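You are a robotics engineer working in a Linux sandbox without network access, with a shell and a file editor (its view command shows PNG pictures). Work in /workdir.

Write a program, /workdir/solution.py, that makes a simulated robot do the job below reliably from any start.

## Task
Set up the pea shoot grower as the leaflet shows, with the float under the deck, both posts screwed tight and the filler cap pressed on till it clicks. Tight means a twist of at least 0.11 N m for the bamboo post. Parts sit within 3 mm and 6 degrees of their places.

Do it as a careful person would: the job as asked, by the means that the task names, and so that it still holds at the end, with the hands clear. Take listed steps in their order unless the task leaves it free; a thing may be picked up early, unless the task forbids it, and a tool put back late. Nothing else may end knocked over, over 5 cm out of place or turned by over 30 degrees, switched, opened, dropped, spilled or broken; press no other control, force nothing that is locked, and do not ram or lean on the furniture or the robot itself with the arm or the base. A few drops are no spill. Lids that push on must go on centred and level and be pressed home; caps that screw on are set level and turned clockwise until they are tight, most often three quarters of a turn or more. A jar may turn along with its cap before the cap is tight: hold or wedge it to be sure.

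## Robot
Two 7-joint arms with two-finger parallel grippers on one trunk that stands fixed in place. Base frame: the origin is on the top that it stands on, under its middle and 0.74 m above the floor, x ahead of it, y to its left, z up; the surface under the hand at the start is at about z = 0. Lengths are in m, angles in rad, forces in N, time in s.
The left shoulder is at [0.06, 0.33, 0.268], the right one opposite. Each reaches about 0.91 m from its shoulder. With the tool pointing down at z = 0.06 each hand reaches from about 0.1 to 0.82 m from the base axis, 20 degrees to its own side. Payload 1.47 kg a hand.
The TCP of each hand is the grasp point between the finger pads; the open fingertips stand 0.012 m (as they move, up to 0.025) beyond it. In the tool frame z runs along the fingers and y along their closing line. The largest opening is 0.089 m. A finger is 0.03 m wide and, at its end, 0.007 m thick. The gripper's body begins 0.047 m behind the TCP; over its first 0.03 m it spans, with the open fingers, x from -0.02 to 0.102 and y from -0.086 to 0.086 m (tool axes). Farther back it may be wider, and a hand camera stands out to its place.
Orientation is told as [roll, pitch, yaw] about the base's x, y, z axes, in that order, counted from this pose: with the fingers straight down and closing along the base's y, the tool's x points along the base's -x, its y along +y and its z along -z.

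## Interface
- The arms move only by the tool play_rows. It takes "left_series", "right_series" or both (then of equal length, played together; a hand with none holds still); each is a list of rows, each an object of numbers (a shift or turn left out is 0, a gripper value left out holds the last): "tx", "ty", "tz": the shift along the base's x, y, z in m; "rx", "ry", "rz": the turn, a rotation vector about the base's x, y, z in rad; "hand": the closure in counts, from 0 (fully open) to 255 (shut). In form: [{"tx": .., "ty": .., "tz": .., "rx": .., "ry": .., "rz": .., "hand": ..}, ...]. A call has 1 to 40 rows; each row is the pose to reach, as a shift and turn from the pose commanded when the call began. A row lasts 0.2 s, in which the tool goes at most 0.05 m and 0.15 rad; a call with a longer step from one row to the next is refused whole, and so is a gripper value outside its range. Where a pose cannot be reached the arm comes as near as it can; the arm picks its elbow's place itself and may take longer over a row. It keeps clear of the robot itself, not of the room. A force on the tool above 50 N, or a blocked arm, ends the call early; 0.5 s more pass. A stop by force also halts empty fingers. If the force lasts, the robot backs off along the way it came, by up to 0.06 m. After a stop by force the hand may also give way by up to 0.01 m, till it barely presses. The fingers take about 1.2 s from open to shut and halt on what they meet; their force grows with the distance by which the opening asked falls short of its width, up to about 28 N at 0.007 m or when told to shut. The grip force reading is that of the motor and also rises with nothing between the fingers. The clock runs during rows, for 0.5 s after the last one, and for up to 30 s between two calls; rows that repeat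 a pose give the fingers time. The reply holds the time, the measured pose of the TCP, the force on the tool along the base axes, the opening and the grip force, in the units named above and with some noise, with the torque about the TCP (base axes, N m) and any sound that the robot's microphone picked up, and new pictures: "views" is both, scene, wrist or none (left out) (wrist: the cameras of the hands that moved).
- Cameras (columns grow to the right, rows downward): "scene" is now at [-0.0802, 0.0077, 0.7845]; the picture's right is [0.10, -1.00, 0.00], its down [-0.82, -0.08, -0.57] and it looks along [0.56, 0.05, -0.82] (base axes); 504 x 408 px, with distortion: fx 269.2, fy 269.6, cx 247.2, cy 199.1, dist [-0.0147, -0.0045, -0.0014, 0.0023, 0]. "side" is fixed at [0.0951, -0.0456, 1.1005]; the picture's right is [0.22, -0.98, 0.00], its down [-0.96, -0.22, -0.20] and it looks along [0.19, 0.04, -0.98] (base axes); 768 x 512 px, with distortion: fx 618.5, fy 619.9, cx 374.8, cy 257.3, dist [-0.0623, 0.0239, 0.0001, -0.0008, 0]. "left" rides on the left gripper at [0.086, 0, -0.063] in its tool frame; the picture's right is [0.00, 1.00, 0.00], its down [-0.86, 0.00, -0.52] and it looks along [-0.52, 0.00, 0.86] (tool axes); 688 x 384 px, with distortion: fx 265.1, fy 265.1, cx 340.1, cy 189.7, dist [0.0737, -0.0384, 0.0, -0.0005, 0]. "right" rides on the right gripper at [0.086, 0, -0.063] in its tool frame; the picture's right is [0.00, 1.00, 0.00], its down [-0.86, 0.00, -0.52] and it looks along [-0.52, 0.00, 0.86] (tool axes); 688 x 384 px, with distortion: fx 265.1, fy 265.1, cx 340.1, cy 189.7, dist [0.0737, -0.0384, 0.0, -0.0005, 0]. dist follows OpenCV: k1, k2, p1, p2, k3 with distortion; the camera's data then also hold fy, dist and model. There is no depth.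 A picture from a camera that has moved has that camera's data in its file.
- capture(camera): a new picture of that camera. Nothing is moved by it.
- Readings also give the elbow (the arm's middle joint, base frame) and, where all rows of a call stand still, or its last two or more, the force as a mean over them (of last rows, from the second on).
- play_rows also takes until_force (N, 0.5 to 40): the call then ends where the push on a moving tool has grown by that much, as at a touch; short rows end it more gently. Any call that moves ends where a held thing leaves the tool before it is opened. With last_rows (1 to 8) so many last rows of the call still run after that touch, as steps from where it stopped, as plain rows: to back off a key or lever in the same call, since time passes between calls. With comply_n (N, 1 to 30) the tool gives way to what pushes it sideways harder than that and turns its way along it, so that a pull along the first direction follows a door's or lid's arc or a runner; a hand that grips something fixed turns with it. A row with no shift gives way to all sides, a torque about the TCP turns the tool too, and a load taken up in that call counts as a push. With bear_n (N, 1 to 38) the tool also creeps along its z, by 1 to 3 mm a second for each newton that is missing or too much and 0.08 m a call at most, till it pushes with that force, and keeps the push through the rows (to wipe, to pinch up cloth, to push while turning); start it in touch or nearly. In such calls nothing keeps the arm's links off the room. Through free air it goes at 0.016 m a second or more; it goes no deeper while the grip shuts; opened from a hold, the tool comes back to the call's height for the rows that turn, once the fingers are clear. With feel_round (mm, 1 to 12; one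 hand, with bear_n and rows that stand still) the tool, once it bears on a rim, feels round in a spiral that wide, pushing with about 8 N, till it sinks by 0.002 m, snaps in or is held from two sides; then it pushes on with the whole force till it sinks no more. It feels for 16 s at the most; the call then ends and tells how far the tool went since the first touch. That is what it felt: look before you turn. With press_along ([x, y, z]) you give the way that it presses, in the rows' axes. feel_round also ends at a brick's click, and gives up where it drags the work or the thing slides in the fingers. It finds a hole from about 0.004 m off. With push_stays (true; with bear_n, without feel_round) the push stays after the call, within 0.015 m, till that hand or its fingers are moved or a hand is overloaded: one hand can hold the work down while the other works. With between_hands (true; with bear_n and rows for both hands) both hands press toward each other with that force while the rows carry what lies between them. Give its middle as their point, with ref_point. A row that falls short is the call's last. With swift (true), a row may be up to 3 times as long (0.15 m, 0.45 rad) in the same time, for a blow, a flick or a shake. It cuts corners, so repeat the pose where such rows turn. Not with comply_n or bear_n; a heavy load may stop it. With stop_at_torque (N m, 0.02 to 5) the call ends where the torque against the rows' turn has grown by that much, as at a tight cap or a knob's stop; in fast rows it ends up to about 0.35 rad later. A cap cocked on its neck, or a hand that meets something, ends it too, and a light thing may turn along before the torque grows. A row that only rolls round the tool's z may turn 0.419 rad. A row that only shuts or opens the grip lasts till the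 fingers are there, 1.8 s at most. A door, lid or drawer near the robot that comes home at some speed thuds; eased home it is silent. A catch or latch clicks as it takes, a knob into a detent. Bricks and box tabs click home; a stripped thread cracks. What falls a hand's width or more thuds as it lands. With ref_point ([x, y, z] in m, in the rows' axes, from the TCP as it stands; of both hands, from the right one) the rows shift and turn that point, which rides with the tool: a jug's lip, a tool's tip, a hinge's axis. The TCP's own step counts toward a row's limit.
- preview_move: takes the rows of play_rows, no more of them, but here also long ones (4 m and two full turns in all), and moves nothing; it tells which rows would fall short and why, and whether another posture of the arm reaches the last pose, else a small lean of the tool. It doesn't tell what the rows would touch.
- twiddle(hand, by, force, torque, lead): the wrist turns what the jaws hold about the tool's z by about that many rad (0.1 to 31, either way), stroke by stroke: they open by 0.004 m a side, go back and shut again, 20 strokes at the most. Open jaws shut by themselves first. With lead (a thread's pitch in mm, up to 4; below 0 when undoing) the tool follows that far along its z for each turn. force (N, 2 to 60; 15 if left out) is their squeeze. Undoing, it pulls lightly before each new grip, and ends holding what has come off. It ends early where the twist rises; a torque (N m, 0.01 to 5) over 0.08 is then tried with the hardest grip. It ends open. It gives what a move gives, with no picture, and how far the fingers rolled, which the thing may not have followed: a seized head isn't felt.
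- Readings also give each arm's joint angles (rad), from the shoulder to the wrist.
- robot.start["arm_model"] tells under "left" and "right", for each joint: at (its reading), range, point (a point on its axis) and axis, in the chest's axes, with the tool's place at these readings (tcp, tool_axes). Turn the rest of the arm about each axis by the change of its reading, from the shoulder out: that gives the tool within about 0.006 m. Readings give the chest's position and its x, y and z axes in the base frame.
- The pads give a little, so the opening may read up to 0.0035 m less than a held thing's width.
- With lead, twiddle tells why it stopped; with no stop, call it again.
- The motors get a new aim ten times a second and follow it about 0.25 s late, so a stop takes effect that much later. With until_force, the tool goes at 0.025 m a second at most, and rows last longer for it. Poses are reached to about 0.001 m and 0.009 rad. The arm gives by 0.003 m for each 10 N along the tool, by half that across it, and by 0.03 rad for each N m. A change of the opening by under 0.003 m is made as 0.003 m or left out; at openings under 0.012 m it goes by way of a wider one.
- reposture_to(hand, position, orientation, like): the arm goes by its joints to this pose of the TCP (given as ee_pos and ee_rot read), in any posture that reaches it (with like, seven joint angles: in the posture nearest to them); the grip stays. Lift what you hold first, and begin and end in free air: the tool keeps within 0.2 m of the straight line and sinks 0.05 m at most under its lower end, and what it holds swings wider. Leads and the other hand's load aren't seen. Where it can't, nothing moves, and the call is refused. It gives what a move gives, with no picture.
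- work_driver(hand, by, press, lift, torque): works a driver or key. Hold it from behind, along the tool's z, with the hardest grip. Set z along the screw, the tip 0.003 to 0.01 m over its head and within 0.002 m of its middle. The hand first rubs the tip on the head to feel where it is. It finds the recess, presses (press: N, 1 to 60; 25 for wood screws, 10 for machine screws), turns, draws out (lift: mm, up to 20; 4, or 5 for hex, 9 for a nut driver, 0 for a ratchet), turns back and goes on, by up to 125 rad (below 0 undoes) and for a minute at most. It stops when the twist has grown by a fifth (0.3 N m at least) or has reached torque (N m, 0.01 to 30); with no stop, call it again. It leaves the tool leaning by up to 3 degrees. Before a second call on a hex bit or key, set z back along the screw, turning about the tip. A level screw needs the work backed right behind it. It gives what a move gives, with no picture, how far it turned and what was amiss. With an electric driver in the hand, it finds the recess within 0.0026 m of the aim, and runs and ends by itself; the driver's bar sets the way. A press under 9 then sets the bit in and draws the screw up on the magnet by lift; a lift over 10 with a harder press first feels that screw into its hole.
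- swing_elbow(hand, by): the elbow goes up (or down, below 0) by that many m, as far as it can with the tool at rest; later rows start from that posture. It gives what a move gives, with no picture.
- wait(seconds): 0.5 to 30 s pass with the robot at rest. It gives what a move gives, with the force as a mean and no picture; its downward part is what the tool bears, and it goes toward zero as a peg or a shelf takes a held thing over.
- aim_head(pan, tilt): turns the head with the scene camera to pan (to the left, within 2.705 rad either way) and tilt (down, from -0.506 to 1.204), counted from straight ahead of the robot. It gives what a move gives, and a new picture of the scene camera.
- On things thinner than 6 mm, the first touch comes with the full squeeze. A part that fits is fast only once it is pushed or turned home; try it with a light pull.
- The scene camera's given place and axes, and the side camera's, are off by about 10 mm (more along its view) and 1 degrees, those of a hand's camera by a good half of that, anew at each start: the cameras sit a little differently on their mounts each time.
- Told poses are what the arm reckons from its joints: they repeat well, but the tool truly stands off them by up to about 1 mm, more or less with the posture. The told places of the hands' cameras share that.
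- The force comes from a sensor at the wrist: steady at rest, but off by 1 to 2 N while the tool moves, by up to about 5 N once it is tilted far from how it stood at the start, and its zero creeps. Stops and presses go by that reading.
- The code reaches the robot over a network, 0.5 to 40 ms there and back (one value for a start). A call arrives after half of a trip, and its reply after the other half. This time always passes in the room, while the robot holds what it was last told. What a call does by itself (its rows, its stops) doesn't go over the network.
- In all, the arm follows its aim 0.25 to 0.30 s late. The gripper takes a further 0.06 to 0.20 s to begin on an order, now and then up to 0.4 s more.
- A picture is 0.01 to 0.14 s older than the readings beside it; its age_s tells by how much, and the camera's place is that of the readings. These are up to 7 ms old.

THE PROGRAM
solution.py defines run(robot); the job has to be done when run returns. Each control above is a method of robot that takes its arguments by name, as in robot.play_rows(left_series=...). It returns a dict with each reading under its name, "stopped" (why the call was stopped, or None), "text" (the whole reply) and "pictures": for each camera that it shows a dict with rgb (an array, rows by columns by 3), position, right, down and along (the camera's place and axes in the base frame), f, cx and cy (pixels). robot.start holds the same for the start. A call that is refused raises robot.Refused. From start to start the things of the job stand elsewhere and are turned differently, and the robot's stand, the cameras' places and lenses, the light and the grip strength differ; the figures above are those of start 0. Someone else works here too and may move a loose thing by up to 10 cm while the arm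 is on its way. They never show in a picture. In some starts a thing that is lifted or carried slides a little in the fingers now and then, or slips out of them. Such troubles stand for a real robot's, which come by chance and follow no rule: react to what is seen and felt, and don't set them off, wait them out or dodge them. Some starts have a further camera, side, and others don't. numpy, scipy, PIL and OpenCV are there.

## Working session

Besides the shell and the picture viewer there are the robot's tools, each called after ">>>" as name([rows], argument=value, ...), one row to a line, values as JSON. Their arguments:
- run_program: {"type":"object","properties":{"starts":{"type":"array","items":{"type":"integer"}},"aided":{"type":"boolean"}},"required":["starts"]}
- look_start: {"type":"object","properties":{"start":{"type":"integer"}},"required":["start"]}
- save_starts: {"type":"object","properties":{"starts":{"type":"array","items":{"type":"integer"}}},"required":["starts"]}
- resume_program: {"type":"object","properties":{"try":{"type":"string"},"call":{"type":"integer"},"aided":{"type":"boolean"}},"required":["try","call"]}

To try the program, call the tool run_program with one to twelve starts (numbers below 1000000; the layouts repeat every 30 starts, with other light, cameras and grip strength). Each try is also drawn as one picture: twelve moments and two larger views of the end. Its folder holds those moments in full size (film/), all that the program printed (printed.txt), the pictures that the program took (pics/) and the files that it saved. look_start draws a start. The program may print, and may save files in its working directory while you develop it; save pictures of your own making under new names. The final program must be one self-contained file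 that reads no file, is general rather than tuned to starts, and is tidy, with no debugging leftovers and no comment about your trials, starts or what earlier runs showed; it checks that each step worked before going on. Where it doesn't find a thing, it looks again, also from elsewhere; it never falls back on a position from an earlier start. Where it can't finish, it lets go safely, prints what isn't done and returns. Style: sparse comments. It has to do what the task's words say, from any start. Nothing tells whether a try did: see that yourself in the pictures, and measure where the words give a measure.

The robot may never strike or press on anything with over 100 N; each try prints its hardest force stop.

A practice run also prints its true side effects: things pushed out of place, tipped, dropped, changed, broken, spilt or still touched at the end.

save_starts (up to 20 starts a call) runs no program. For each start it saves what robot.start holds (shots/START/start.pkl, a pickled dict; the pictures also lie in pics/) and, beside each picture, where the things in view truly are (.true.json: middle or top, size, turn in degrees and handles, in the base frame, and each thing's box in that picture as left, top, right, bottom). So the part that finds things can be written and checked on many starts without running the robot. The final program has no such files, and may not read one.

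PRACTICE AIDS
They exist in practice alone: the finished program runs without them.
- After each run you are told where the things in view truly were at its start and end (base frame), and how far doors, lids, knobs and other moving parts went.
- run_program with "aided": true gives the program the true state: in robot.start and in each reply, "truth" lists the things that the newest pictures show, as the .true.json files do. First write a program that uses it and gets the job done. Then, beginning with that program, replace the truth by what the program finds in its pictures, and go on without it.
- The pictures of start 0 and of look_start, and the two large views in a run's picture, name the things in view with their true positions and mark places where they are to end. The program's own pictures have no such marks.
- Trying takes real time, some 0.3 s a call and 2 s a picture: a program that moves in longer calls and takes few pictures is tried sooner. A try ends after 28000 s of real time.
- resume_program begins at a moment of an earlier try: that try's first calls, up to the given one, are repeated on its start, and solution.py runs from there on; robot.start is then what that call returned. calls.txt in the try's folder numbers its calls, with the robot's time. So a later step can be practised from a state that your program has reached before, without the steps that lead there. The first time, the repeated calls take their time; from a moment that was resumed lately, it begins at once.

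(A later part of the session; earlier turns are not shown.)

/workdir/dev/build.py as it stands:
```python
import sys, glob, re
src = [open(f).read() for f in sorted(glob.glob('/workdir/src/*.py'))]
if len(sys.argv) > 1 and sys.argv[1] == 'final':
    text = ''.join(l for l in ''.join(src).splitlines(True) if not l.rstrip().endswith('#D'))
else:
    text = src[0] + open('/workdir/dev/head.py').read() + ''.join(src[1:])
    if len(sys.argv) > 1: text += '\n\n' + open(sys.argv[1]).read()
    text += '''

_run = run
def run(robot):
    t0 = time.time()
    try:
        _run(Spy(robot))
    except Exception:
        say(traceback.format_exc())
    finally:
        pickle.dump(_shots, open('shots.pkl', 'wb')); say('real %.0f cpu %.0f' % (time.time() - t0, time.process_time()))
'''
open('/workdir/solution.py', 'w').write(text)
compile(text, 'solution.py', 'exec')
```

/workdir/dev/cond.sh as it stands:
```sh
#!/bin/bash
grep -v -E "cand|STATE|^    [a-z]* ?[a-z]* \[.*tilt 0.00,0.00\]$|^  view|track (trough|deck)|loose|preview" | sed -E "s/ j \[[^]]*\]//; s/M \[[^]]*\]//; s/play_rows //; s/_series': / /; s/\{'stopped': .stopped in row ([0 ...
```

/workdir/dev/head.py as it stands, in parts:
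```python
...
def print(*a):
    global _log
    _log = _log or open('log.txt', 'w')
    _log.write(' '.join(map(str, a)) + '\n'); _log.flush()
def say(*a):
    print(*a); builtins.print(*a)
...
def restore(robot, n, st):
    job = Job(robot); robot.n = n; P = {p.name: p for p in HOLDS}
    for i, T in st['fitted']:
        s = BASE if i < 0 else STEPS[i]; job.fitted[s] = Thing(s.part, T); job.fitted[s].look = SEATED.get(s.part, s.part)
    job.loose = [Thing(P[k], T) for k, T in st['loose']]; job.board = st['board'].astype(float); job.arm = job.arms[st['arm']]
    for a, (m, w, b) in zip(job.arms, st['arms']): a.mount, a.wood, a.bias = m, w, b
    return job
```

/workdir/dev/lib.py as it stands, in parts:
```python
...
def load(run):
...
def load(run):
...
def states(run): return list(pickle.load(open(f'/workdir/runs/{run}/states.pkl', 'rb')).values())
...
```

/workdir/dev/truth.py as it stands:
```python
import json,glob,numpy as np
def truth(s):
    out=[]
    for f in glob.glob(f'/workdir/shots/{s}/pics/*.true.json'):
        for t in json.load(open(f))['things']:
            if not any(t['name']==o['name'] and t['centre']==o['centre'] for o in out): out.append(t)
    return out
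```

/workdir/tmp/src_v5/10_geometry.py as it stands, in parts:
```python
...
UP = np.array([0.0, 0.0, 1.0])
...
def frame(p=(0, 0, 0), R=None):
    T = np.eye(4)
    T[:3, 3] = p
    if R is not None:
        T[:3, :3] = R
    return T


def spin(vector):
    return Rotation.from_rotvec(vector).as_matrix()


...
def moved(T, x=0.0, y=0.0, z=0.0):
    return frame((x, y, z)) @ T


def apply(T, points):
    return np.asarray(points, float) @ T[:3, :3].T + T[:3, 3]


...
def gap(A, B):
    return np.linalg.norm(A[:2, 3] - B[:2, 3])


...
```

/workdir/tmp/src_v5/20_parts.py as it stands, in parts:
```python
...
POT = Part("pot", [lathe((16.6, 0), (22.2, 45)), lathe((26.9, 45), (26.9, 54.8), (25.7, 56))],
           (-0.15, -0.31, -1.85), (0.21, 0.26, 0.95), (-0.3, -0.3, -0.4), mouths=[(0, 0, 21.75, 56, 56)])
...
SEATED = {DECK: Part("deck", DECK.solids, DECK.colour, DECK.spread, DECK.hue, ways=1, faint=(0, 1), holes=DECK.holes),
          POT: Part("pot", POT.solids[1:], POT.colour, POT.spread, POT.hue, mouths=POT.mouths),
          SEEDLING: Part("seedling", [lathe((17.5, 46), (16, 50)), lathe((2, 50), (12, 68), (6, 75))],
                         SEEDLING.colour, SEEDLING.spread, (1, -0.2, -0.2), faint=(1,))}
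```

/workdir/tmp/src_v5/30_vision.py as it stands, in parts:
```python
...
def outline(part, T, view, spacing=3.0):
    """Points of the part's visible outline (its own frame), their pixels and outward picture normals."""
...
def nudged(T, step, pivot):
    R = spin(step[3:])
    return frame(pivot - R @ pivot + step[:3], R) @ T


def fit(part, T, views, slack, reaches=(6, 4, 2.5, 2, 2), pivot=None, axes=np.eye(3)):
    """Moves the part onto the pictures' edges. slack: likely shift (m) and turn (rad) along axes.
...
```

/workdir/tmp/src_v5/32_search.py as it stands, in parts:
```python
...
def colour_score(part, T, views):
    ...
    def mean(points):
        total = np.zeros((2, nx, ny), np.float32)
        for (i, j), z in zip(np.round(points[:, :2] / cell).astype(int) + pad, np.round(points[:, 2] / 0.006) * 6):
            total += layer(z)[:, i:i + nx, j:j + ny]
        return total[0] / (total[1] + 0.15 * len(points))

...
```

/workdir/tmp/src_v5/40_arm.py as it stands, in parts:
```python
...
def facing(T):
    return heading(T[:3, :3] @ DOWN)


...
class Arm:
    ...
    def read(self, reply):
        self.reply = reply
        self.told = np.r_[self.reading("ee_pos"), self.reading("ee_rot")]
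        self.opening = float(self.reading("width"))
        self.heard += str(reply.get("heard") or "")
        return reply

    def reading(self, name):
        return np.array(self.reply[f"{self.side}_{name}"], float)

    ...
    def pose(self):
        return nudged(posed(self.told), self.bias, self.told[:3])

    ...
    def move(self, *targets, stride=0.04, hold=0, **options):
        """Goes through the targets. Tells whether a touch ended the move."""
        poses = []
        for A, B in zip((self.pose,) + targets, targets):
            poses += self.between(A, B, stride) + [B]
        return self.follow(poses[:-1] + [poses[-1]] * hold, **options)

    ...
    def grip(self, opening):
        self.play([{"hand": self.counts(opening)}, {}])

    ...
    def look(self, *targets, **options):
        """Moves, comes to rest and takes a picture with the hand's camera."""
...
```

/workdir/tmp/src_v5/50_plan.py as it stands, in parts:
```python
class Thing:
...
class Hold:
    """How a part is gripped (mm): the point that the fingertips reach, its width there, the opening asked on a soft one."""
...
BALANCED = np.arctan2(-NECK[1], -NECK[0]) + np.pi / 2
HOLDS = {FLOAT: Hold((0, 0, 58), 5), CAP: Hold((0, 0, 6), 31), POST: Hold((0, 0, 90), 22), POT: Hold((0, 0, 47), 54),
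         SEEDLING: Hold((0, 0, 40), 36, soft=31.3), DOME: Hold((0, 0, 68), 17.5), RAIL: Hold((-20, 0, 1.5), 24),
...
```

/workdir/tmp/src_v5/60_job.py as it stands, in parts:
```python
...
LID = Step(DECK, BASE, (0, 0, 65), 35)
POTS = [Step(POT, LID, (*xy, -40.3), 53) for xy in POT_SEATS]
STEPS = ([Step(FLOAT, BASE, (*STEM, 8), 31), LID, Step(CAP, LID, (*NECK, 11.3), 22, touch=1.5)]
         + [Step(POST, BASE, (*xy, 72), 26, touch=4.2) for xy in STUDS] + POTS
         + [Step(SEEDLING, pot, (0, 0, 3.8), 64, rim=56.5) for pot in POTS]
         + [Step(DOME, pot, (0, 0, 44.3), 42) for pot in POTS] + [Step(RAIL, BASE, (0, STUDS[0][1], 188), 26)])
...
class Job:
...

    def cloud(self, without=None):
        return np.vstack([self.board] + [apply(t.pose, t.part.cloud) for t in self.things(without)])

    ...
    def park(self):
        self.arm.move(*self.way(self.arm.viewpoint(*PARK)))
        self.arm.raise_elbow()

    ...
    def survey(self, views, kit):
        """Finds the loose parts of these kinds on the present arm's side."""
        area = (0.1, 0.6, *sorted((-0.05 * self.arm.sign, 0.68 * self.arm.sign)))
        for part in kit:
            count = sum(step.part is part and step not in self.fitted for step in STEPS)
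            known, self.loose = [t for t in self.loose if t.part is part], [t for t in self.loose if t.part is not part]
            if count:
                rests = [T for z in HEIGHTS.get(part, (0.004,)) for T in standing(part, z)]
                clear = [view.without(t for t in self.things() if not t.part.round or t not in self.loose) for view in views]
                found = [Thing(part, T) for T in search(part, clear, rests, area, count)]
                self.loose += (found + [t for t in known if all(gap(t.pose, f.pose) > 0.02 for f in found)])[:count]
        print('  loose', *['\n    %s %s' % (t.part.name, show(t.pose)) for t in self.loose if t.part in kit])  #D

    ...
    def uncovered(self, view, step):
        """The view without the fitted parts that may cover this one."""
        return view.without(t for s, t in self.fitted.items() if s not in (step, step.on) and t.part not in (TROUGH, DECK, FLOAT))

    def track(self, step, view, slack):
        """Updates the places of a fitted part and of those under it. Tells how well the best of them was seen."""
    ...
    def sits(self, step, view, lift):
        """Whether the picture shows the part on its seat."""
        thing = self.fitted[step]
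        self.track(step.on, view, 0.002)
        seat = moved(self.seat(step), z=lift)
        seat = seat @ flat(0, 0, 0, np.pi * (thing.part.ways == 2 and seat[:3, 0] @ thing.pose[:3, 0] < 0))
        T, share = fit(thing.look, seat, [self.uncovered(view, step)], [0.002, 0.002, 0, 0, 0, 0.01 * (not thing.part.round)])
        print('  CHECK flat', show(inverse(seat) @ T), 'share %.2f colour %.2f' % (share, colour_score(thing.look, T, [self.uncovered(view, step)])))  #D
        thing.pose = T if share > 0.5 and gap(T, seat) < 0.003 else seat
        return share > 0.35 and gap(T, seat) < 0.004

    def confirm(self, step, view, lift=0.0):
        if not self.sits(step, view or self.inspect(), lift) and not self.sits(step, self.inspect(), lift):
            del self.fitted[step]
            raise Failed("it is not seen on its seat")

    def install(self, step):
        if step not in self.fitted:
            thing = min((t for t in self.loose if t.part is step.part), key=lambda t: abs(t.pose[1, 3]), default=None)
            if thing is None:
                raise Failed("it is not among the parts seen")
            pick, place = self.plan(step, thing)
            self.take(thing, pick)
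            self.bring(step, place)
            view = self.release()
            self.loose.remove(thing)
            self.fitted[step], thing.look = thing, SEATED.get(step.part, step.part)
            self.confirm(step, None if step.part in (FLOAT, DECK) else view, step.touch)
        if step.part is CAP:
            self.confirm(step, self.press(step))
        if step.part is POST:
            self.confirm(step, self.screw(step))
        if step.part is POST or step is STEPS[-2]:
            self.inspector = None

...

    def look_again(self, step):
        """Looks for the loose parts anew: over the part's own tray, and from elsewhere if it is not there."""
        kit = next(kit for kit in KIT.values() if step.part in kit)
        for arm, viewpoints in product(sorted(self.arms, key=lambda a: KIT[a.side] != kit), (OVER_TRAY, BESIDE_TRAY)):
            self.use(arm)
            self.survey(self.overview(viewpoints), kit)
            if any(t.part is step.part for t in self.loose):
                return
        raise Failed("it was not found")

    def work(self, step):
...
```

```bash
cd /workdir; cat > tmp/empty.py <<'E'
exec(open('/workdir/dev/lib.py').read())
import os
from multiprocessing import Pool
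exec(open('/workdir/dev/head.py').read().split("def restore")[1].join(["def restore",""]))
RUNS=[r for r in sorted(os.listdir('/workdir/runs')) if r[:3] in sys.argv[1:]]
class R:
    start={f'{s}_{k}':v for s in('left','right') for k,v in dict(ee_pos=[0,0,0],ee_rot=[0,0,0],width=.08).items()}
def test(job,step,view):
    job.fitted[step]=Thing(step.part,job.seat(step)); th=job.fitted[step]; th.look=SEATED.get(step.part,step.part)
    job.track(step.on,view,0.002)
    seat=moved(job.seat(step),z=step.touch); v=job.uncovered(view,step)
    n=len(outline(th.look,seat,v)[0])
    T,share=fit(th.look,seat,[v],[0.002,0.002,0,0,0,0.01*(not th.part.round)])
    return share,colour_score(th.look,T,[v]),gap(T,seat)*1000,n
def one(run):
    V=load(run); S=states(run); out=[]
    for k,st in enumerate(S[:-1]):
        step=STEPS[k]
        for filled,i in ((0,st['views']-1),(1,S[k+1]['views']-1)):
            if k==0 and not filled: continue
            out.append((step.part.name,filled,*test(restore(R(),0,st),step,V[i]),run,i))
    return out
if __name__=='__main__':
    with Pool(2) as P: C=sum(P.map(one,RUNS),[])
    for n in dict.fromkeys(c[0] for c in C):
        for f in (1,0):
            a=np.array([c[2:6] for c in C if c[0]==n and c[1]==f and c[5]>10])
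            if len(a): print(n,'filled' if f else 'empty ',len(a),'share',np.percentile(a[:,0],[0,5,50,95,100]),'colour',np.percentile(a[:,1],[0,5,50,95,100]),'prod',np.percentile(a[:,0]*a[:,1],[0,5,50,95,100]))
E
OMP_NUM_THREADS=1 python3 tmp/empty.py 029 030 032
```

```text
float filled 36 share [0.67 0.69 0.79 0.91 0.94] colour [0.31 0.36 0.42 0.48 0.5 ] prod [0.26 0.27 0.34 0.41 0.45]
deck filled 36 share [0.88 0.91 0.95 0.98 0.99] colour [0.17 0.24 0.48 0.73 0.76] prod [0.16 0.22 0.45 0.7  0.71]
deck empty  36 share [0.   0.01 0.04 0.09 0.12] colour [-0.08 -0.07 -0.04  0.    0.01] prod [-0.01 -0.   -0.    0.    0.  ]
filler cap filled 36 share [0.59 0.61 0.73 1.   1.  ] colour [0.4  0.41 0.55 0.65 0.67] prod [0.26 0.31 0.41 0.57 0.61]
filler cap empty  36 share [0.   0.   0.   0.03 0.13] colour [0.   0.01 0.01 0.02 0.03] prod [0. 0. 0. 0. 0.]
post filled 70 share [0.59 0.64 0.82 0.98 1.  ] colour [0.22 0.28 0.44 0.6  0.64] prod [0.19 0.21 0.36 0.5  0.55]
post empty  56 share [0.   0.   0.   0.12 0.3 ] colour [-0.04 -0.    0.04  0.12  0.14] prod [-0.   -0.    0.    0.01  0.01]
pot filled 102 share [0.27 0.85 0.93 1.   1.  ] colour [0.27 0.34 0.43 0.51 0.55] prod [0.12 0.29 0.39 0.51 0.55]
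pot empty  100 share [0.   0.01 0.15 0.26 0.27] colour [0.02 0.03 0.08 0.19 0.27] prod [0.   0.   0.01 0.03 0.05]
seedling filled 101 share [0.43 0.5  0.67 0.97 1.  ] colour [0.11 0.17 0.37 0.54 0.62] prod [0.06 0.13 0.26 0.44 0.52]
seedling empty  96 share [0.   0.   0.   0.46 0.55] colour [-0.27 -0.22 -0.09  0.12  0.15] prod [-0.1  -0.08 -0.    0.01  0.07]
dome filled 99 share [0.89 0.94 1.   1.   1.  ] colour [0.35 0.4  0.63 0.74 0.76] prod [0.34 0.4  0.63 0.74 0.76]
dome empty  82 share [0.   0.   0.   0.15 0.2 ] colour [-0.07 -0.01  0.    0.02  0.06] prod [-0.  0.  0.  0.  0.]
```

```bash
cd /workdir; python3 - <<'E'
p='src/60_job.py'; s=open(p).read()
def rep(a,b):
    global s
    assert s.count(a)==1,a
    s=s.replace(a,b)
rep("(*xy, -40.3), 53) for xy","(*xy, -40.3), 53, rim=46.5) for xy")
rep("""    def cloud(self, without=None):""","""    def wanted(self, part):
        return sum(step.part is part and step not in self.fitted for step in STEPS)

    def cloud(self, without=None):""")
rep("count = sum(step.part is part and step not in self.fitted for step in STEPS)\n            known","count = self.wanted(part)\n            known")
rep("""        T, share = fit(thing.look, seat, [self.uncovered(view, step)], [0.002, 0.002, 0, 0, 0, 0.01 * (not thing.part.round)])
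""","""        views = [self.uncovered(view, step)]
        T, share = fit(thing.look, seat, views, [0.002, 0.002, 0, 0, 0, 0.01 * (not thing.part.round)])
""")
rep("return share > 0.35 and gap(T, seat) < 0.004","return share > 0.35 and gap(T, seat) < 0.004 and colour_score(thing.look, T, views) > 0.05")
rep("""    def confirm(self, step, view, lift=0.0):
""","""    def confirm(self, step, view, lift=0.0):
        self.fitted[step].look = SEATED.get(step.part, step.part)
""")
rep("self.fitted[step], thing.look = thing, SEATED.get(step.part, step.part)","self.fitted[step] = thing")
rep('''    def look_again(self, step):
        """Looks for the loose parts anew: over the part's own tray, and from elsewhere if it is not there."""
''','''    def fell_in(self, step):
        """Whether a part that has gone missing is seen on its seat."""
        self.fitted[step] = Thing(step.part, self.seat(step))
        try:
            self.confirm(step, None, step.touch)
        except (Failed, self.robot.Refused):
            self.fitted.pop(step, None)
        return step in self.fitted

    def look_again(self, step):
        """Looks for the parts anew: over their own tray, on the seat if one is missing, and from elsewhere."""
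''')
rep("""            if any(t.part is step.part for t in self.loose):
                return
""","""            seen = sum(t.part is step.part for t in self.loose)
            if (seen < self.wanted(step.part) and self.fell_in(step)) or seen:
                return
""")
open(p,'w').write(s)
p='src/50_plan.py'; s=open(p).read()
rep("POT: Hold((0, 0, 47), 54)","POT: Hold((0, 0, 42), 54)")
open(p,'w').write(s)
E
cat tmp/tail_drop.py | head -20; sed -n 115,120p runs/032_start122/calls.txt; grep STATE runs/032_start122/log.txt | tr '\n' ' '
```

```text
def run(robot):
    job = Job(robot)
    job.prepare()
    job.use(job.arms[1]); arm = job.arm; hold = HOLDS[SEEDLING]
    res = []
    try:
      for thing in [t for t in job.loose if t.part is SEEDLING]:
        cloud = job.cloud(thing)
        picks = [(c + abs(lean - 0.3), T) for lean in (0.3, 0.15) for c, T in ranked_poses(arm, SEEDLING, thing.pose, hold.grasp(0, lean), hold.wide, cloud)]
        tool = next((T for _, T in sorted(picks, key=lambda p: p[0])[:5] if arm.reaches(moved(T, z=0.06), T)), None)
        if tool is None: continue
        grasp = inverse(thing.pose) @ tool
        view = job.visit(job.over(thing, tool), hold.wide)
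        T, share = fit(SEEDLING, thing.pose, [view], [0.003, 0.003, 0, 0, 0, 0], WIDE)
        for i in range(12):
            if share < 0.7: break
            first = (0.044, 0.0385, 0.037, 0.036)[i % 4]
            thing.pose = T
            job.reach_down(T @ grasp); arm.grip(hold.soft)
            held = inverse(arm.pose) @ T; held[1, 3] -= apply(held, hold.point)[1]
115 402.1 s play_rows
116 402.9 s play_rows
117 406.3 s play_rows
118 408.1 s play_rows
119 409.5 s play_rows
120 414.5 s play_rows
STATE 22 STATE 36 STATE 49 STATE 67 STATE 83 STATE 101 
```

```bash
cd /workdir; cat > tmp/tail_lost.py <<'E'
def run(robot):
    st = pickle.loads(STATE)
    job = restore(robot, 119, st); job.arm = job.arms[1]
    job.loose.remove(min((t for t in job.loose if t.part is POT), key=lambda t: abs(t.pose[1, 3])))
    job.arm.look()
    job.look_again(POTS[0]); say('adopted', POTS[0] in job.fitted)
    for step in STEPS[5:11]:
        print('==', step.part.name)
        job.work(step)
    job.park()
E
python3 - <<'E'
import pickle
st=pickle.load(open('/workdir/runs/032_start122/states.pkl','rb'))[101]
open('/workdir/tmp/tail_lost.py','a').write('STATE = %r\n'%pickle.dumps(st))
E
python3 dev/build.py tmp/tail_lost.py
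```

```text
(no output)
```

>>> resume_program(try="032_start122", call=119)

```text
start 122: the program ran to its end; ended at 570 s after 60 calls; force stops 0; side effects: none; picture: runs/033_start122/film.png
truly, at the start (base frame, m): grower trough middle [0.323, -0.002, 0.043], turned -162.0 degrees; water float middle [0.25, 0.257, 0.045], turned -81.0 degrees; pot deck middle [0.442, 0.322, 0.031], turned -81.0 degrees; plant pot middle [0.346, -0.192, 0.032], turned -86.0 degrees; seedling middle [0.242, -0.2, 0.041], turned -86.0 degrees; seedling dome middle [0.451, -0.184, 0.043], turned -86.0 degrees; plant pot middle [0.368, -0.284, 0.032], turned -84.0 degrees; seedling middle [0.248, -0.285, 0.041], turned -86.0 degrees; seedling dome middle [0.457, -0.269, 0.043], turned -86.0 degrees; plant pot middle [0.359, -0.362, 0.032], turned -86.0 degrees; seedling middle [0.254, -0.37, 0.041], turned -86.0 degrees; seedling dome middle [0.464, -0.354, 0.043], turned -86.0 degrees; bamboo rail middle [0.338, 0.306, 0.018], turned -81.0 degrees; filler cap middle [0.259, 0.197, 0.012], turned -81.0 degrees; bamboo post middle [0.23, 0.385, 0.07], turned -81.0 degrees; bamboo post middle [0.24, 0.321, 0.07], turned -81.0 degrees
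truly, at the end (base frame, m): grower trough middle [0.323, -0.002, 0.043], turned -162.0 degrees; water float middle [0.273, 0.03, 0.049], turned -33.0 degrees; pot deck middle [0.319, 0.012, 0.075], turned -162.0 degrees; plant pot middle [0.397, 0.023, 0.053], turned -41.0 degrees; seedling middle [0.399, 0.023, 0.066], turned 6.0 degrees; seedling dome middle [0.451, -0.184, 0.043], turned -86.0 degrees; plant pot middle [0.323, -0.001, 0.053], turned -36.0 degrees; seedling middle [0.322, 0.001, 0.066], turned -54.0 degrees; seedling dome middle [0.457, -0.269, 0.043], turned -86.0 degrees; plant pot middle [0.25, -0.026, 0.053], turned 37.0 degrees; seedling middle [0.249, -0.028, 0.066], turned -10.0 degrees; seedling dome middle [0.464, -0.354, 0.043], turned -86.0 degrees; bamboo rail middle [0.338, 0.306, 0.018], turned -81.0 degrees; filler cap middle [0.346, 0.053, 0.084], turned -92.0 degrees; bamboo post middle [0.246, -0.087, 0.138], turned -168.0 degrees; bamboo post middle [0.436, -0.025, 0.138], turned -123.0 degrees
adopted True
real 149 cpu 9
```

```bash
cd /workdir; awk '/^== pot/{n++} n>=2' runs/033_start122/log.txt | bash dev/cond.sh | head -34; python3 tmp/sd.py 032 033; grep -h "CHECK" runs/032_start*/log.txt | awk '{print $NF}' | sort -n | head -5 | tr '\n' ' '
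```

```text
== pot
  plan 0.04 right [366.9 -283.9 67.3 y -135.0 tilt 0.00,0.00] [322.0 -2.7 92.3 | yaw -87.5 tilt 0.00,0.00]
#127 t431 right 13 -> [0.3677, -0.2847, 0.1026] [0.002, 0.0, -2.354] F [0.24, -0.05, -0.05]  w 0.068 0.0 
  close look [367.2 -284.5 4.4 y 0.0 tilt 0.00,0.00] share 0.96 colour 0.30 moved 0.6
#128 t431 right 1 -> [0.3672, -0.2844, 0.0907] [0.0, 0.0, -2.354] F [0.3, 0.1, 0.2]  w 0.068 0.0 
#129 t433 right 6, uf4 -> [0.3692, -0.2845, 0.0678] [0.002, 0.0, -2.354] F [0.1, 0.1, 0.4]  w 0.068 0.0 
#130 t435 right 2 -> [0.3686, -0.2845, 0.0678] [0.002, 0.0, -2.354] F [0.14, 0.08, 0.42]  w 0.0532 22.4 
#131 t439 right 20 -> [0.3225, -0.0039, 0.1408] [0.002, -0.002, -1.527] F [0.22, 0.24, -0.34]  w 0.0532 22.4 
  in hand [-0.1  0.2  0.1] [-0.  -0.2 -0. ] share 0.73
#132 t440 right 1 -> [0.3232, -0.0015, 0.142] [0.002, 0.005, -1.527] F [0.3, 0.3, 0.1]  w 0.0532 22.0 
#133 t447 right 33, uf3.5 -> [0.3229, -0.0018, 0.0924] [0.002, 0.007, -1.527] F [0.1, 0.0, 0.0]  w 0.0532 21.5 
  lowered to [-0.1 -0.3 -0.5 y -150.2 tilt 0.17,0.22]
#134 t449 right 2 -> [0.3229, -0.0018, 0.0924] [0.002, 0.007, -1.527] F [0.08, 0.06, 0.17]  w 0.062 0.0 
#135 t451 right 6 -> [0.3226, -0.0023, 0.1433] [0.002, 0.007, -1.527] F [0.01, -0.01, 0.15]  w 0.062 0.0 
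  CHECK flat [0.4 -0.7 0.0 y 0.0 tilt 0.00,0.00] share 1.00 colour 0.45
== pot
  plan 0.67 right [360.8 -363.6 70.7 y 150.0 tilt 14.66,-8.47] [248.5 -21.7 96.7 | yaw -87.5 tilt -0.73,16.92]
#137 t456 right 25 -> [0.362, -0.3633, 0.1067] [-0.005, -0.303, 2.621] F [1.15, -0.27, -0.75]  w 0.068 0.0 
  close look [357.7 -361.9 4.4 y 0.0 tilt 0.00,0.00] share 0.99 colour 0.36 moved 0.4
#138 t457 right 1 -> [0.3616, -0.3632, 0.0952] [0.007, -0.307, 2.618] F [1.0, -0.2, -0.1]  w 0.068 0.1 
#139 t459 right 6, uf4 -> [0.3616, -0.3636, 0.071] [0.0, -0.293, 2.62] F [0.7, -0.4, -0.3]  w 0.068 0.1 
#140 t461 right 2 -> [0.362, -0.3636, 0.0709] [0.0, -0.293, 2.62] F [0.64, -0.24, 0.01]  w 0.0536 22.5 
#141 t469 right 36 -> [0.2488, -0.0219, 0.1447] [0.002, -0.299, -1.529] F [-0.14, 0.75, 0.21]  w 0.0536 22.7 
  in hand [-0.1  0.1  0.2] [ 0.  -0.3 -0. ] share 0.63
#142 t470 right 1 -> [0.2486, -0.0218, 0.146] [0.002, -0.299, -1.527] F [-0.5, 0.5, 0.4]  w 0.0536 22.7 
#143 t477 right 34, uf3.5 -> [0.25, -0.0237, 0.0961] [0.002, -0.281, -1.529] F [-0.5, 0.6, 0.5]  w 0.0536 22.3 
  lowered to [-0.6 0.4 0.4 y -75.1 tilt 0.28,0.53]
#144 t478 right 2 -> [0.2499, -0.0235, 0.0961] [0.002, -0.281, -1.529] F [-0.52, 0.58, 0.63]  w 0.062 0.0 
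#145 t480 right 6 -> [0.2503, -0.0233, 0.1469] [0.002, -0.281, -1.529] F [-0.66, 0.44, 0.75]  w 0.062 0.1 
  CHECK flat [-0.8 0.8 0.0 y 0.0 tilt 0.00,0.00] share 0.93 colour 0.43
== seedling
  plan 0.78 right [245.0 -198.6 66.9 y -165.0 tilt 16.36,4.38] [395.3 25.9 112.1 | yaw -72.5 tilt -5.10,16.15]
#147 t485 right 22 -> [0.2454, -0.199, 0.1277] [-0.004, -0.304, -2.876] F [0.69, 0.13, -0.33]  w 0.05 0.1 
  close look [240.5 -200.4 4.3 y 0.0 tilt 0.00,0.00] share 1.00 colour 0.49 moved 0.6
* 032_start144 2 158 lean 0.30 z 112.8 34.6/6 34.6/5 33.8/5 [-0.4  0.2 -0.2]  [0.3 0.4 0.5]
36
0.10 0.11 0.12 0.16 0.17 
```

```bash
cd /workdir; grep -l truly runs/032_start121/* 2>/dev/null; cut -c1-220 tmp/o29.py | head -40; cat tmp/tot.py | head -40
```

```text
exec(open('/workdir/dev/offs.py').read().split("if __name__")[0])
# trough x y yaw | deck | pot seed dome x3 | post post
D="""100 322 15 17 327 0 247 -9 248 -10 248 -9 324 13 323 13 323 13 397 36 398 35 397 36 401 99 210 40
101 357 16 -83 343 14 348 92 348 92 349 92 357 15 357 14 358 14 366 -61 365 -60 366 -62 426 -76 402 122
102 342 -15 15 346 -31 268 -37 269 -37 267 -37 342 -16 343 -16 342 -17 419 4 422 4 419 4 424 65 231 14
103 381 15 -18 376 0 307 38 308 39 307 38 379 12 379 12 380 14 455 -10 454 -9 455 -10 493 39 303 100
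104 340 -23 123 353 -16 382 -88 381 -87 382 -88 341 -23 341 -23 341 -23 299 43 300 44 299 42 238 30 346 -138
105 338 12 -146 329 24 401 56 400 56 401 56 337 13 338 15 337 13 272 -32 272 -32 273 -32 286 -90 452 20
106 339 -6 -175 338 10 417 2 418 2 417 1 340 -4 341 -5 340 -5 261 -12 262 -12 261 -12 244 -72 443 -54
107 331 -22 -171 329 -7 408 -9 409 -10 409 -9 332 -21 332 -21 332 -20 255 -33 257 -33 256 -33 241 -93 439 -63
108 373 67 -163 369 81 448 91 447 91 447 91 373 68 373 69 373 68 299 43 301 43 299 43 294 -18 485 42
110 334 28 -112 320 33 363 99 362 98 363 99 334 28 333 27 333 28 304 -44 304 -44 304 -44 349 -86 424 99
111 348 34 -163 344 48 424 58 423 58 424 58 349 34 348 35 348 35 274 11 276 11 274 11 269 -50 460 9"""
import collections
def report(D):
  A=collections.defaultdict(list)
  for l in D.splitlines():
    v=np.array(l.split(),float); th=[dict(name='grower trough',centre=np.r_[v[1:3],43]/1000,yaw=v[3])]
    names=[('pot deck',75)]+[('plant pot',53),('seedling',66),('seedling dome',108)]*3+[('bamboo post',138)]*2
    th+=[dict(name=n,centre=np.r_[p,z]/1000) for (n,z),p in zip(names,v[4:].reshape(-1,2))]
    o=offsets(th); print(int(v[0]),' '.join('%s(%.1f,%.1f)%s'%(n[:2],d[0],d[1],'!!'*int(np.linalg.norm(d)>2.6)) for (n,k),(d,t) in sorted(o.items()) if n not in('post','dome')))
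    for (n,k),(d,t) in o.items():
        A[n].append(d[:2]); par={'seedling':('pot',k),'dome':('pot',k),'pot':('deck',0)}.get(n)
        if par in o: A[n+' vs parent'].append((d-o[par][0])[:2])
  for n,v in A.items():
    v=np.array(v); r=np.linalg.norm(v,axis=1); print('%-22s'%n,len(v),'mean',v.mean(0),'sd',v.std(0),'rms %.2f max %.1f'%(np.sqrt((r**2).mean()),r.max()))
if len(sys.argv)>1: D=open(sys.argv[1]).read().strip()
report(D)
import glob,re,sys,numpy as np
np.set_printoptions(precision=2,suppress=True,linewidth=200)
def n(l): return np.array(re.findall(r'-?\d+\.\d+',l.split('[')[1].split('|')[0]),float)[:2]
for pre in sys.argv[1:]:
    R=[]
    for f in sorted(glob.glob(f'runs/{pre}*/log.txt')):
        part=None; last={}; lean=0
        for l in open(f):
            if l.startswith('== '): part=l[3:].strip()
            if l.startswith('  track'): last[l.split()[1]]=n(l)
            if l.startswith('  lowered'): lo=n(l)
            if l.startswith('#') and 'until_force' in l: lean=abs(float(l.split('->')[1].split('[')[2].split(',')[1]))
            if l.startswith('  CHECK') and part=='seedling': R.append(np.r_[last['deck'],last['pot'],n(l),lo,lean,float(l.split('share')[1].split()[0])])
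    R=np.array(R); N=lambda a: np.linalg.norm(a,axis=1)
    for name,a in (('deck',R[:,:2]),('pot/deck',R[:,2:4]),('pot/trough',R[:,:2]+R[:,2:4]),('seed/pot',R[:,4:6]),('seed/trough',R[:,:2]+R[:,2:4]+R[:,4:6])):
        print(pre,'%-12s'%name,len(a),'mean',a.mean(0),'pct',np.percentile(N(a),[25,50,75,90,100]))
    for lo,hi in ((0,.07),(.07,.22),(.22,.6)):
        k=(R[:,8]>=lo)&(R[:,8]<hi); print('   lean',lo,k.sum(),np.sort(N(R[k,4:6])).round(1))
```

```bash
cd /workdir; cat > tmp/d32.txt <<'E'
121 337 50 24 344 36 266 19 267 18 267 18 337 49 337 48 336 50 409 80 408 80 408 80 406 142 223 61
123 331 16 -11 329 0 255 29 255 29 254 28 331 14 332 15 331 15 408 0 406 0 408 0 440 53 244 90
124 346 33 -95 331 34 351 110 352 110 351 110 345 33 345 34 345 33 338 -46 338 -47 338 -46 395 -71 411 128
125 359 24 -47 350 14 307 80 308 80 307 80 360 24 362 23 360 24 414 -33 416 -31 414 -33 470 -9 332 136
126 322 20 -21 317 6 249 48 248 50 249 49 322 20 322 20 322 20 394 -9 394 -8 395 -8 436 37 249 110
129 295 34 98 310 35 307 -45 307 -47 306 -44 297 32 296 32 296 32 285 111 284 113 284 110 225 125 251 -73
130 322 15 17 326 0 247 -9 248 -9 247 -8 321 13 321 12 322 13 397 36 398 37 397 36 401 98 209 40
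131 358 16 -83 342 15 346 94 346 96 347 93 357 15 357 15 357 15 365 -61 367 -61 365 -61 426 -77 403 122
132 342 -15 15 346 -29 267 -36 267 -36 266 -36 342 -16 342 -16 341 -17 417 6 416 6 417 5 424 66 231 14
144 277 48 171 280 63 354 37 354 37 353 38 277 49 275 50 277 49 201 60 201 60 201 62 169 7 367 -23
158 289 79 147 298 91 355 35 355 35 356 36 290 79 291 78 289 79 225 122 225 123 225 122 175 87 341 -23
E
python3 tmp/o29.py tmp/d32.txt; python3 tmp/tot.py 029 030 032
```

```text
121 de(0.6,-0.1) po(-0.1,1.9) po(-0.6,0.6) po(0.3,-0.2) se(0.4,0.6) se(-1.0,-0.3) se(-0.6,0.2)
123 de(0.7,-0.8) po(0.1,-0.2) po(0.1,-0.7) po(0.8,-0.0) se(0.1,-0.2) se(0.9,0.5) se(-1.1,-0.4)
124 de(0.3,-0.1) po(0.4,-0.4) po(0.2,-0.1) po(2.0,-0.7) se(0.4,0.6) se(-0.8,-0.2) se(3.0,-0.6)!!
125 de(0.9,1.2) po(0.9,1.4) po(0.5,1.3) po(1.5,1.3) se(1.6,2.1)!! se(2.6,2.1)!! se(1.5,4.1)!!
126 de(0.6,-0.1) po(-0.5,0.4) po(0.2,0.8) po(0.3,-0.1) se(-2.2,1.9)!! se(0.2,0.8) se(-0.1,0.8)
129 de(-0.7,-0.4) po(-2.1,-0.8) po(-2.0,-1.1) po(0.4,0.4) se(-4.1,-0.6)!! se(-1.8,-0.1) se(2.5,1.1)!!
130 de(-0.1,-0.3) po(-0.9,0.1) po(-1.2,-0.4) po(0.8,-0.4) se(0.1,-0.2) se(-1.4,-1.3) se(2.0,0.2)
131 de(-0.9,-0.9) po(-1.4,-1.8) po(0.8,-0.0) po(-0.3,-0.9) se(-3.4,-1.6)!! se(0.8,-0.0) se(-0.0,1.1)
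132 de(0.0,0.5) po(-0.6,0.3) po(-0.4,0.1) po(0.2,1.9) se(-0.6,0.3) se(-0.4,0.1) se(-0.8,2.2)
144 de(-1.0,-0.1) po(-0.6,0.4) po(-0.1,0.2) po(-0.8,0.8) se(-0.6,0.4) se(2.0,-0.5) se(-0.8,0.8)
158 de(-0.9,0.5) po(-1.8,1.8) po(-0.8,0.9) po(-0.4,0.9) se(-1.8,1.8) se(-2.2,1.2) se(0.2,0.0)
deck                   11 mean [-0.04 -0.05] sd [0.69 0.57] rms 0.89 max 1.5
pot                    33 mean [-0.15  0.23] sd [0.92 0.87] rms 1.30 max 2.5
pot vs parent          33 mean [-0.11  0.29] sd [0.79 0.62] rms 1.05 max 2.1
seedling               33 mean [-0.17  0.52] sd [1.63 1.11] rms 2.05 max 4.3
seedling vs parent     33 mean [-0.02  0.28] sd [1.08 0.84] rms 1.39 max 2.8
dome                   33 mean [-0.13  0.29] sd [0.92 0.86] rms 1.30 max 2.2
dome vs parent         33 mean [0.02 0.06] sd [0.59 0.81] rms 1.00 max 2.0
post                   22 mean [ 0.01 -0.04] sd [0.26 0.2 ] rms 0.33 max 0.6
029 deck         33 mean [-0.18 -0.3 ] pct [0.67 1.08 1.7  2.11 2.58]
029 pot/deck     33 mean [ 0.04 -0.16] pct [0.72 1.06 1.41 1.74 4.1 ]
029 pot/trough   33 mean [-0.14 -0.46] pct [1.06 1.63 2.05 2.52 3.06]
029 seed/pot     33 mean [-0.13  0.8 ] pct [0.67 1.08 2.   2.41 3.07]
029 seed/trough  33 mean [-0.27  0.34] pct [1.   1.89 2.21 3.   4.74]
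   lean 0 0 []
   lean 0.07 10 [0.4 0.6 0.8 0.9 1.  2.2 2.2 2.4 2.5 2.5]
   lean 0.22 23 [0.1 0.3 0.4 0.5 0.5 0.6 0.7 0.8 0.9 1.  1.1 1.1 1.2 1.2 1.2 1.3 1.6 1.9 1.9 2.  2.2 2.3 3.1]
030 deck         36 mean [ 0.52 -0.22] pct [0.6  0.81 1.41 2.11 3.13]
030 pot/deck     36 mean [-0.15 -0.24] pct [0.78 1.01 1.2  1.47 2.02]
030 pot/trough   36 mean [ 0.38 -0.46] pct [0.81 1.27 1.92 2.17 4.24]
030 seed/pot     36 mean [-0.26  0.78] pct [0.63 1.2  1.71 2.23 3.71]
030 seed/trough  36 mean [0.12 0.32] pct [0.73 1.34 1.84 2.44 3.4 ]
   lean 0 0 []
   lean 0.07 10 [0.3 0.6 0.7 1.1 1.1 1.3 1.4 2.  2.5 3.7]
   lean 0.22 26 [0.1 0.2 0.4 0.4 0.4 0.5 0.6 0.6 0.7 0.8 0.9 0.9 1.  1.3 1.3 1.5 1.7 1.7 1.7 1.7 1.7 1.7 1.8 1.8 2.4 3. ]
032 deck         33 mean [ 0.12 -0.56] pct [0.95 1.3  1.79 2.05 2.82]
032 pot/deck     33 mean [0.26 0.38] pct [0.54 1.   1.92 3.52 4.4 ]
032 pot/trough   33 mean [ 0.38 -0.18] pct [1.06 1.46 2.06 2.62 4.12]
032 seed/pot     33 mean [-0.32  0.16] pct [0.71 1.3  1.53 2.19 2.84]
032 seed/trough  33 mean [ 0.06 -0.02] pct [1.2  1.96 2.53 3.01 3.64]
   lean 0 0 []
   lean 0.07 10 [0.1 0.5 0.8 0.8 1.  1.4 2.1 2.2 2.3 2.4]
   lean 0.22 23 [0.1 0.1 0.1 0.3 0.3 0.6 0.7 0.9 1.  1.1 1.2 1.3 1.3 1.4 1.4 1.4 1.5 1.5 1.5 1.6 2.  2.  2.8]
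```

```bash
cd /workdir; cat > tmp/tf.py <<'E'
import re,sys,numpy as np
np.set_printoptions(precision=2,suppress=True,linewidth=200)
num=lambda s:np.array(re.findall(r'-?\d+\.?\d*(?:e-?\d+)?',s),float)
D29=open('tmp/o29.py').read().split('"""')[1]
rot=lambda a:np.array([[np.cos(a),-np.sin(a)],[np.sin(a),np.cos(a)]])
R=[]
for pre,D in (('029',D29),('032',open('tmp/d32.txt').read().strip())):
  for l in D.splitlines():
    v=np.array(l.split(),float); yaw=np.radians(v[3]); P=v[6:24].reshape(3,3,2)
    # trough frame from the posts
    posts=v[24:28].reshape(2,2); d=posts[0]-posts[1]; a=np.arctan2(d[1],d[0]); a+=np.pi*np.round((yaw-a)/np.pi)
    a=0.8*a+0.2*yaw
    o=(2*(posts.mean(0)-rot(a)@[0,72])+(v[1:3]-rot(a)@[0,15]))/3
    sec=None; recs=[]; last={}
    for s in open(f'runs/{pre}_start{int(v[0])}/log.txt'):
        if s.startswith('=='): sec=s[3:].strip()
        m=re.match(r"#(\d+) t(\d+) play_rows (\{.*?\}) -> (\[.*?\]) (\[.*?\])",s)
        if m: p,r=num(m[4]),num(m[5])
        if s.startswith('  track'): last[s.split()[1]]=num(s)
        if 'lowered to' in s: lo=num(s); at=(p,r,dict(last))
        if 'CHECK' in s and sec=='seedling': recs.append((lo,*at,num(s),dict(last)))
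    for k,(lo,p,r,tr,ch,tr2) in enumerate(recs[:3]):
        pot,se=P[k,0],P[k,1]; home=o+rot(a)@[(-77.5,0,77.5)[k],14]
        lean=np.arccos(np.cos(r[0])*np.cos(r[1]))
        T=rot(r[2]).T
        est=tr['deck'][:2]+tr['pot'][:2]; est2=tr2['deck'][:2]+tr2['pot'][:2]
        pull=-est/np.linalg.norm(est)*min(np.linalg.norm(est)/2,0.7)
        R.append(np.r_[T@(se-pot),T@rot(a)@(lo[:2]+pull),T@rot(a)@ch[:2],lean,T@(pot-home),T@rot(a)@est,T@(se-home),T@rot(a)@est2,int(pre)])
R=np.array(R)
def st(n,a): print('%-34s'%n,'mean',a.mean(0),'sd',a.std(0))
for name,k in (('029',R[:,-1]==29),('032',R[:,-1]==32),('lean.15',R[:,6]<0.22),('lean.3',R[:,6]>0.22)):
    r=R[k]; print(name,len(r))
    st(' seed-pot true',r[:,:2]); st(' minus intended',r[:,:2]-r[:,2:4]); st(' vision - true',r[:,4:6]-r[:,:2]); st(' pot-home true',r[:,7:9]); st(' pot-home est - true',r[:,9:11]-r[:,7:9]); st(' seed-home true',r[:,11:13])
print(np.corrcoef(R[:,[0,1,2,3,7,8,9,10]].T))
E
python3 tmp/tf.py
```

```text
029 33
 seed-pot true                     mean [-0.24  0.01] sd [0.7  1.13]
 minus intended                    mean [-0.58  0.14] sd [0.51 1.14]
 vision - true                     mean [1.27 0.03] sd [1.4  0.98]
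 pot-home true                     mean [0.21 0.31] sd [0.77 1.  ]
 pot-home est - true               mean [-1.07 -0.01] sd [0.62 1.05]
 seed-home true                    mean [-0.03  0.32] sd [0.95 1.65]
032 33
 seed-pot true                     mean [0.09 0.19] sd [0.71 1.18]
 minus intended                    mean [-0.21  0.27] sd [0.7  1.23]
 vision - true                     mean [ 0.77 -0.05] sd [1.18 0.65]
 pot-home true                     mean [0.28 0.07] sd [0.85 0.94]
 pot-home est - true               mean [-0.84  0.  ] sd [1.1  0.82]
 seed-home true                    mean [0.37 0.27] sd [1.07 1.69]
lean.15 20
 seed-pot true                     mean [-0.22  0.26] sd [0.66 0.92]
 minus intended                    mean [-0.54  0.53] sd [0.52 0.97]
 vision - true                     mean [ 1.39 -0.2 ] sd [1.45 0.7 ]
 pot-home true                     mean [0.24 0.55] sd [0.82 0.82]
 pot-home est - true               mean [-0.96 -0.31] sd [0.73 0.83]
 seed-home true                    mean [0.02 0.81] sd [0.98 1.13]
lean.3 46
 seed-pot true                     mean [-0.01  0.03] sd [0.74 1.24]
 minus intended                    mean [-0.33  0.06] sd [0.68 1.24]
 vision - true                     mean [0.86 0.07] sd [1.22 0.87]
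 pot-home true                     mean [0.25 0.03] sd [0.81 0.99]
 pot-home est - true               mean [-0.95  0.13] sd [0.96 0.96]
 seed-home true                    mean [0.24 0.06] sd [1.05 1.81]
[[ 1.    0.11  0.52  0.02 -0.1   0.02 -0.2  -0.03]
 [ 0.11  1.    0.    0.19 -0.04  0.22  0.03  0.01]
 [ 0.52  0.    1.    0.   -0.37  0.   -0.6  -0.06]
 [ 0.02  0.19  0.    1.    0.01 -0.26 -0.01 -0.64]
 [-0.1  -0.04 -0.37  0.01  1.    0.01  0.52  0.15]
 [ 0.02  0.22  0.   -0.26  0.01  1.   -0.13  0.51]
 [-0.2   0.03 -0.6  -0.01  0.52 -0.13  1.   -0.01]
 [-0.03  0.01 -0.06 -0.64  0.15  0.51 -0.01  1.  ]]
```

```bash
cd /workdir; tail -n +21 tmp/tail_drop.py; cat tmp/an28.py; python3 tmp/an28.py | tail -30
```

```text
            w, f = arm.opening, arm.reading('gripper_force')
            arm.move(moved(arm.pose, z=0.014), stride=0.007, hold=2)
            at = arm.pose @ held; A = spin(UP * facing(arm.pose))
            try: arm.grip(first)
            except Failed: pass
            w1, f1 = arm.opening, arm.reading('gripper_force')
            if first < 0.044: arm.grip(0.044)
            view = arm.look(moved(job.over(thing, arm.pose), z=0.0), stride=0.015, opening=hold.wide)
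            T, share = best_fit(SEEDLING, around(flat(*at[:2, 3], T[2, 3]), 0.003), [view], [0.003, 0.003, 0, 0, 0, 0], WIDE)
            res.append((first, w, f, w1, f1, *((T - at)[:3, 3] @ A * 1000)[:2], share))
            print('DROP', np.array(res[-1]))
        arm.move(moved(arm.pose, z=0.04))
    finally:
        pickle.dump(res, open('drop.pkl', 'wb')); _shots.clear()
import pickle,glob,numpy as np
R=np.array([r for f in glob.glob('runs/028_start*/drop.pkl') for r in pickle.load(open(f,'rb'))])
R=R[R[:,-1]>0.6]
for f in np.unique(R[:,0]):
    r=R[R[:,0]==f]; d=np.hypot(r[:,5],r[:,6]); print(f,len(r),np.median(d).round(2),np.sqrt((d**2).mean()).round(2),(d<1.5).mean().round(2),np.sqrt((r[:,5:7]**2).mean(0)).round(2))
0.036 38 1.5 3.25 0.5 [2.05 2.52]
0.037 39 1.1 3.36 0.56 [1.48 3.01]
0.0385 42 1.55 3.56 0.5 [2.09 2.88]
0.044 43 1.77 4.24 0.44 [2.17 3.64]
```

```bash
cd /workdir; python3 - <<'E'
s=open('tmp/tail_drop.py').read()
s=s.replace("for i in range(12):","for i in range(18):")
s=s.replace("first = (0.044, 0.0385, 0.037, 0.036)[i % 4]","mode = i % 6; first = 0.037")
s=s.replace("""            arm.move(moved(arm.pose, z=0.014), stride=0.007, hold=2)
            at = arm.pose @ held; A = spin(UP * facing(arm.pose))
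""","""            A = spin(UP * facing(arm.pose))
            turn = A @ np.radians([(0, 0, 0), (3, 0, 0), (0, 3, 0), (0, -3, 0), (0, 0, 0), (0, 0, 0)][mode])
            arm.move(moved(arm.pose, z=0.01), stride=0.007)
            arm.move(nudged(arm.pose, np.r_[0, 0, 0.002 if mode == 4 else 0.010, turn], apply(arm.pose @ held, [0, 0, 0.028])), stride=0.007, hold=2)
            at = arm.pose @ held @ frame((0, 0, 0.028))
            if mode == 5:
                try: arm.grip(0.0346)
                except Failed: pass
                print('mid', arm.opening, arm.reading('gripper_force')); first = 0.038
""")
s=s.replace("res.append((first,","res.append((mode,")
open('tmp/tail_drop2.py','w').write(s)
E
python3 dev/build.py tmp/tail_drop2.py
```

```text
(no output)
```

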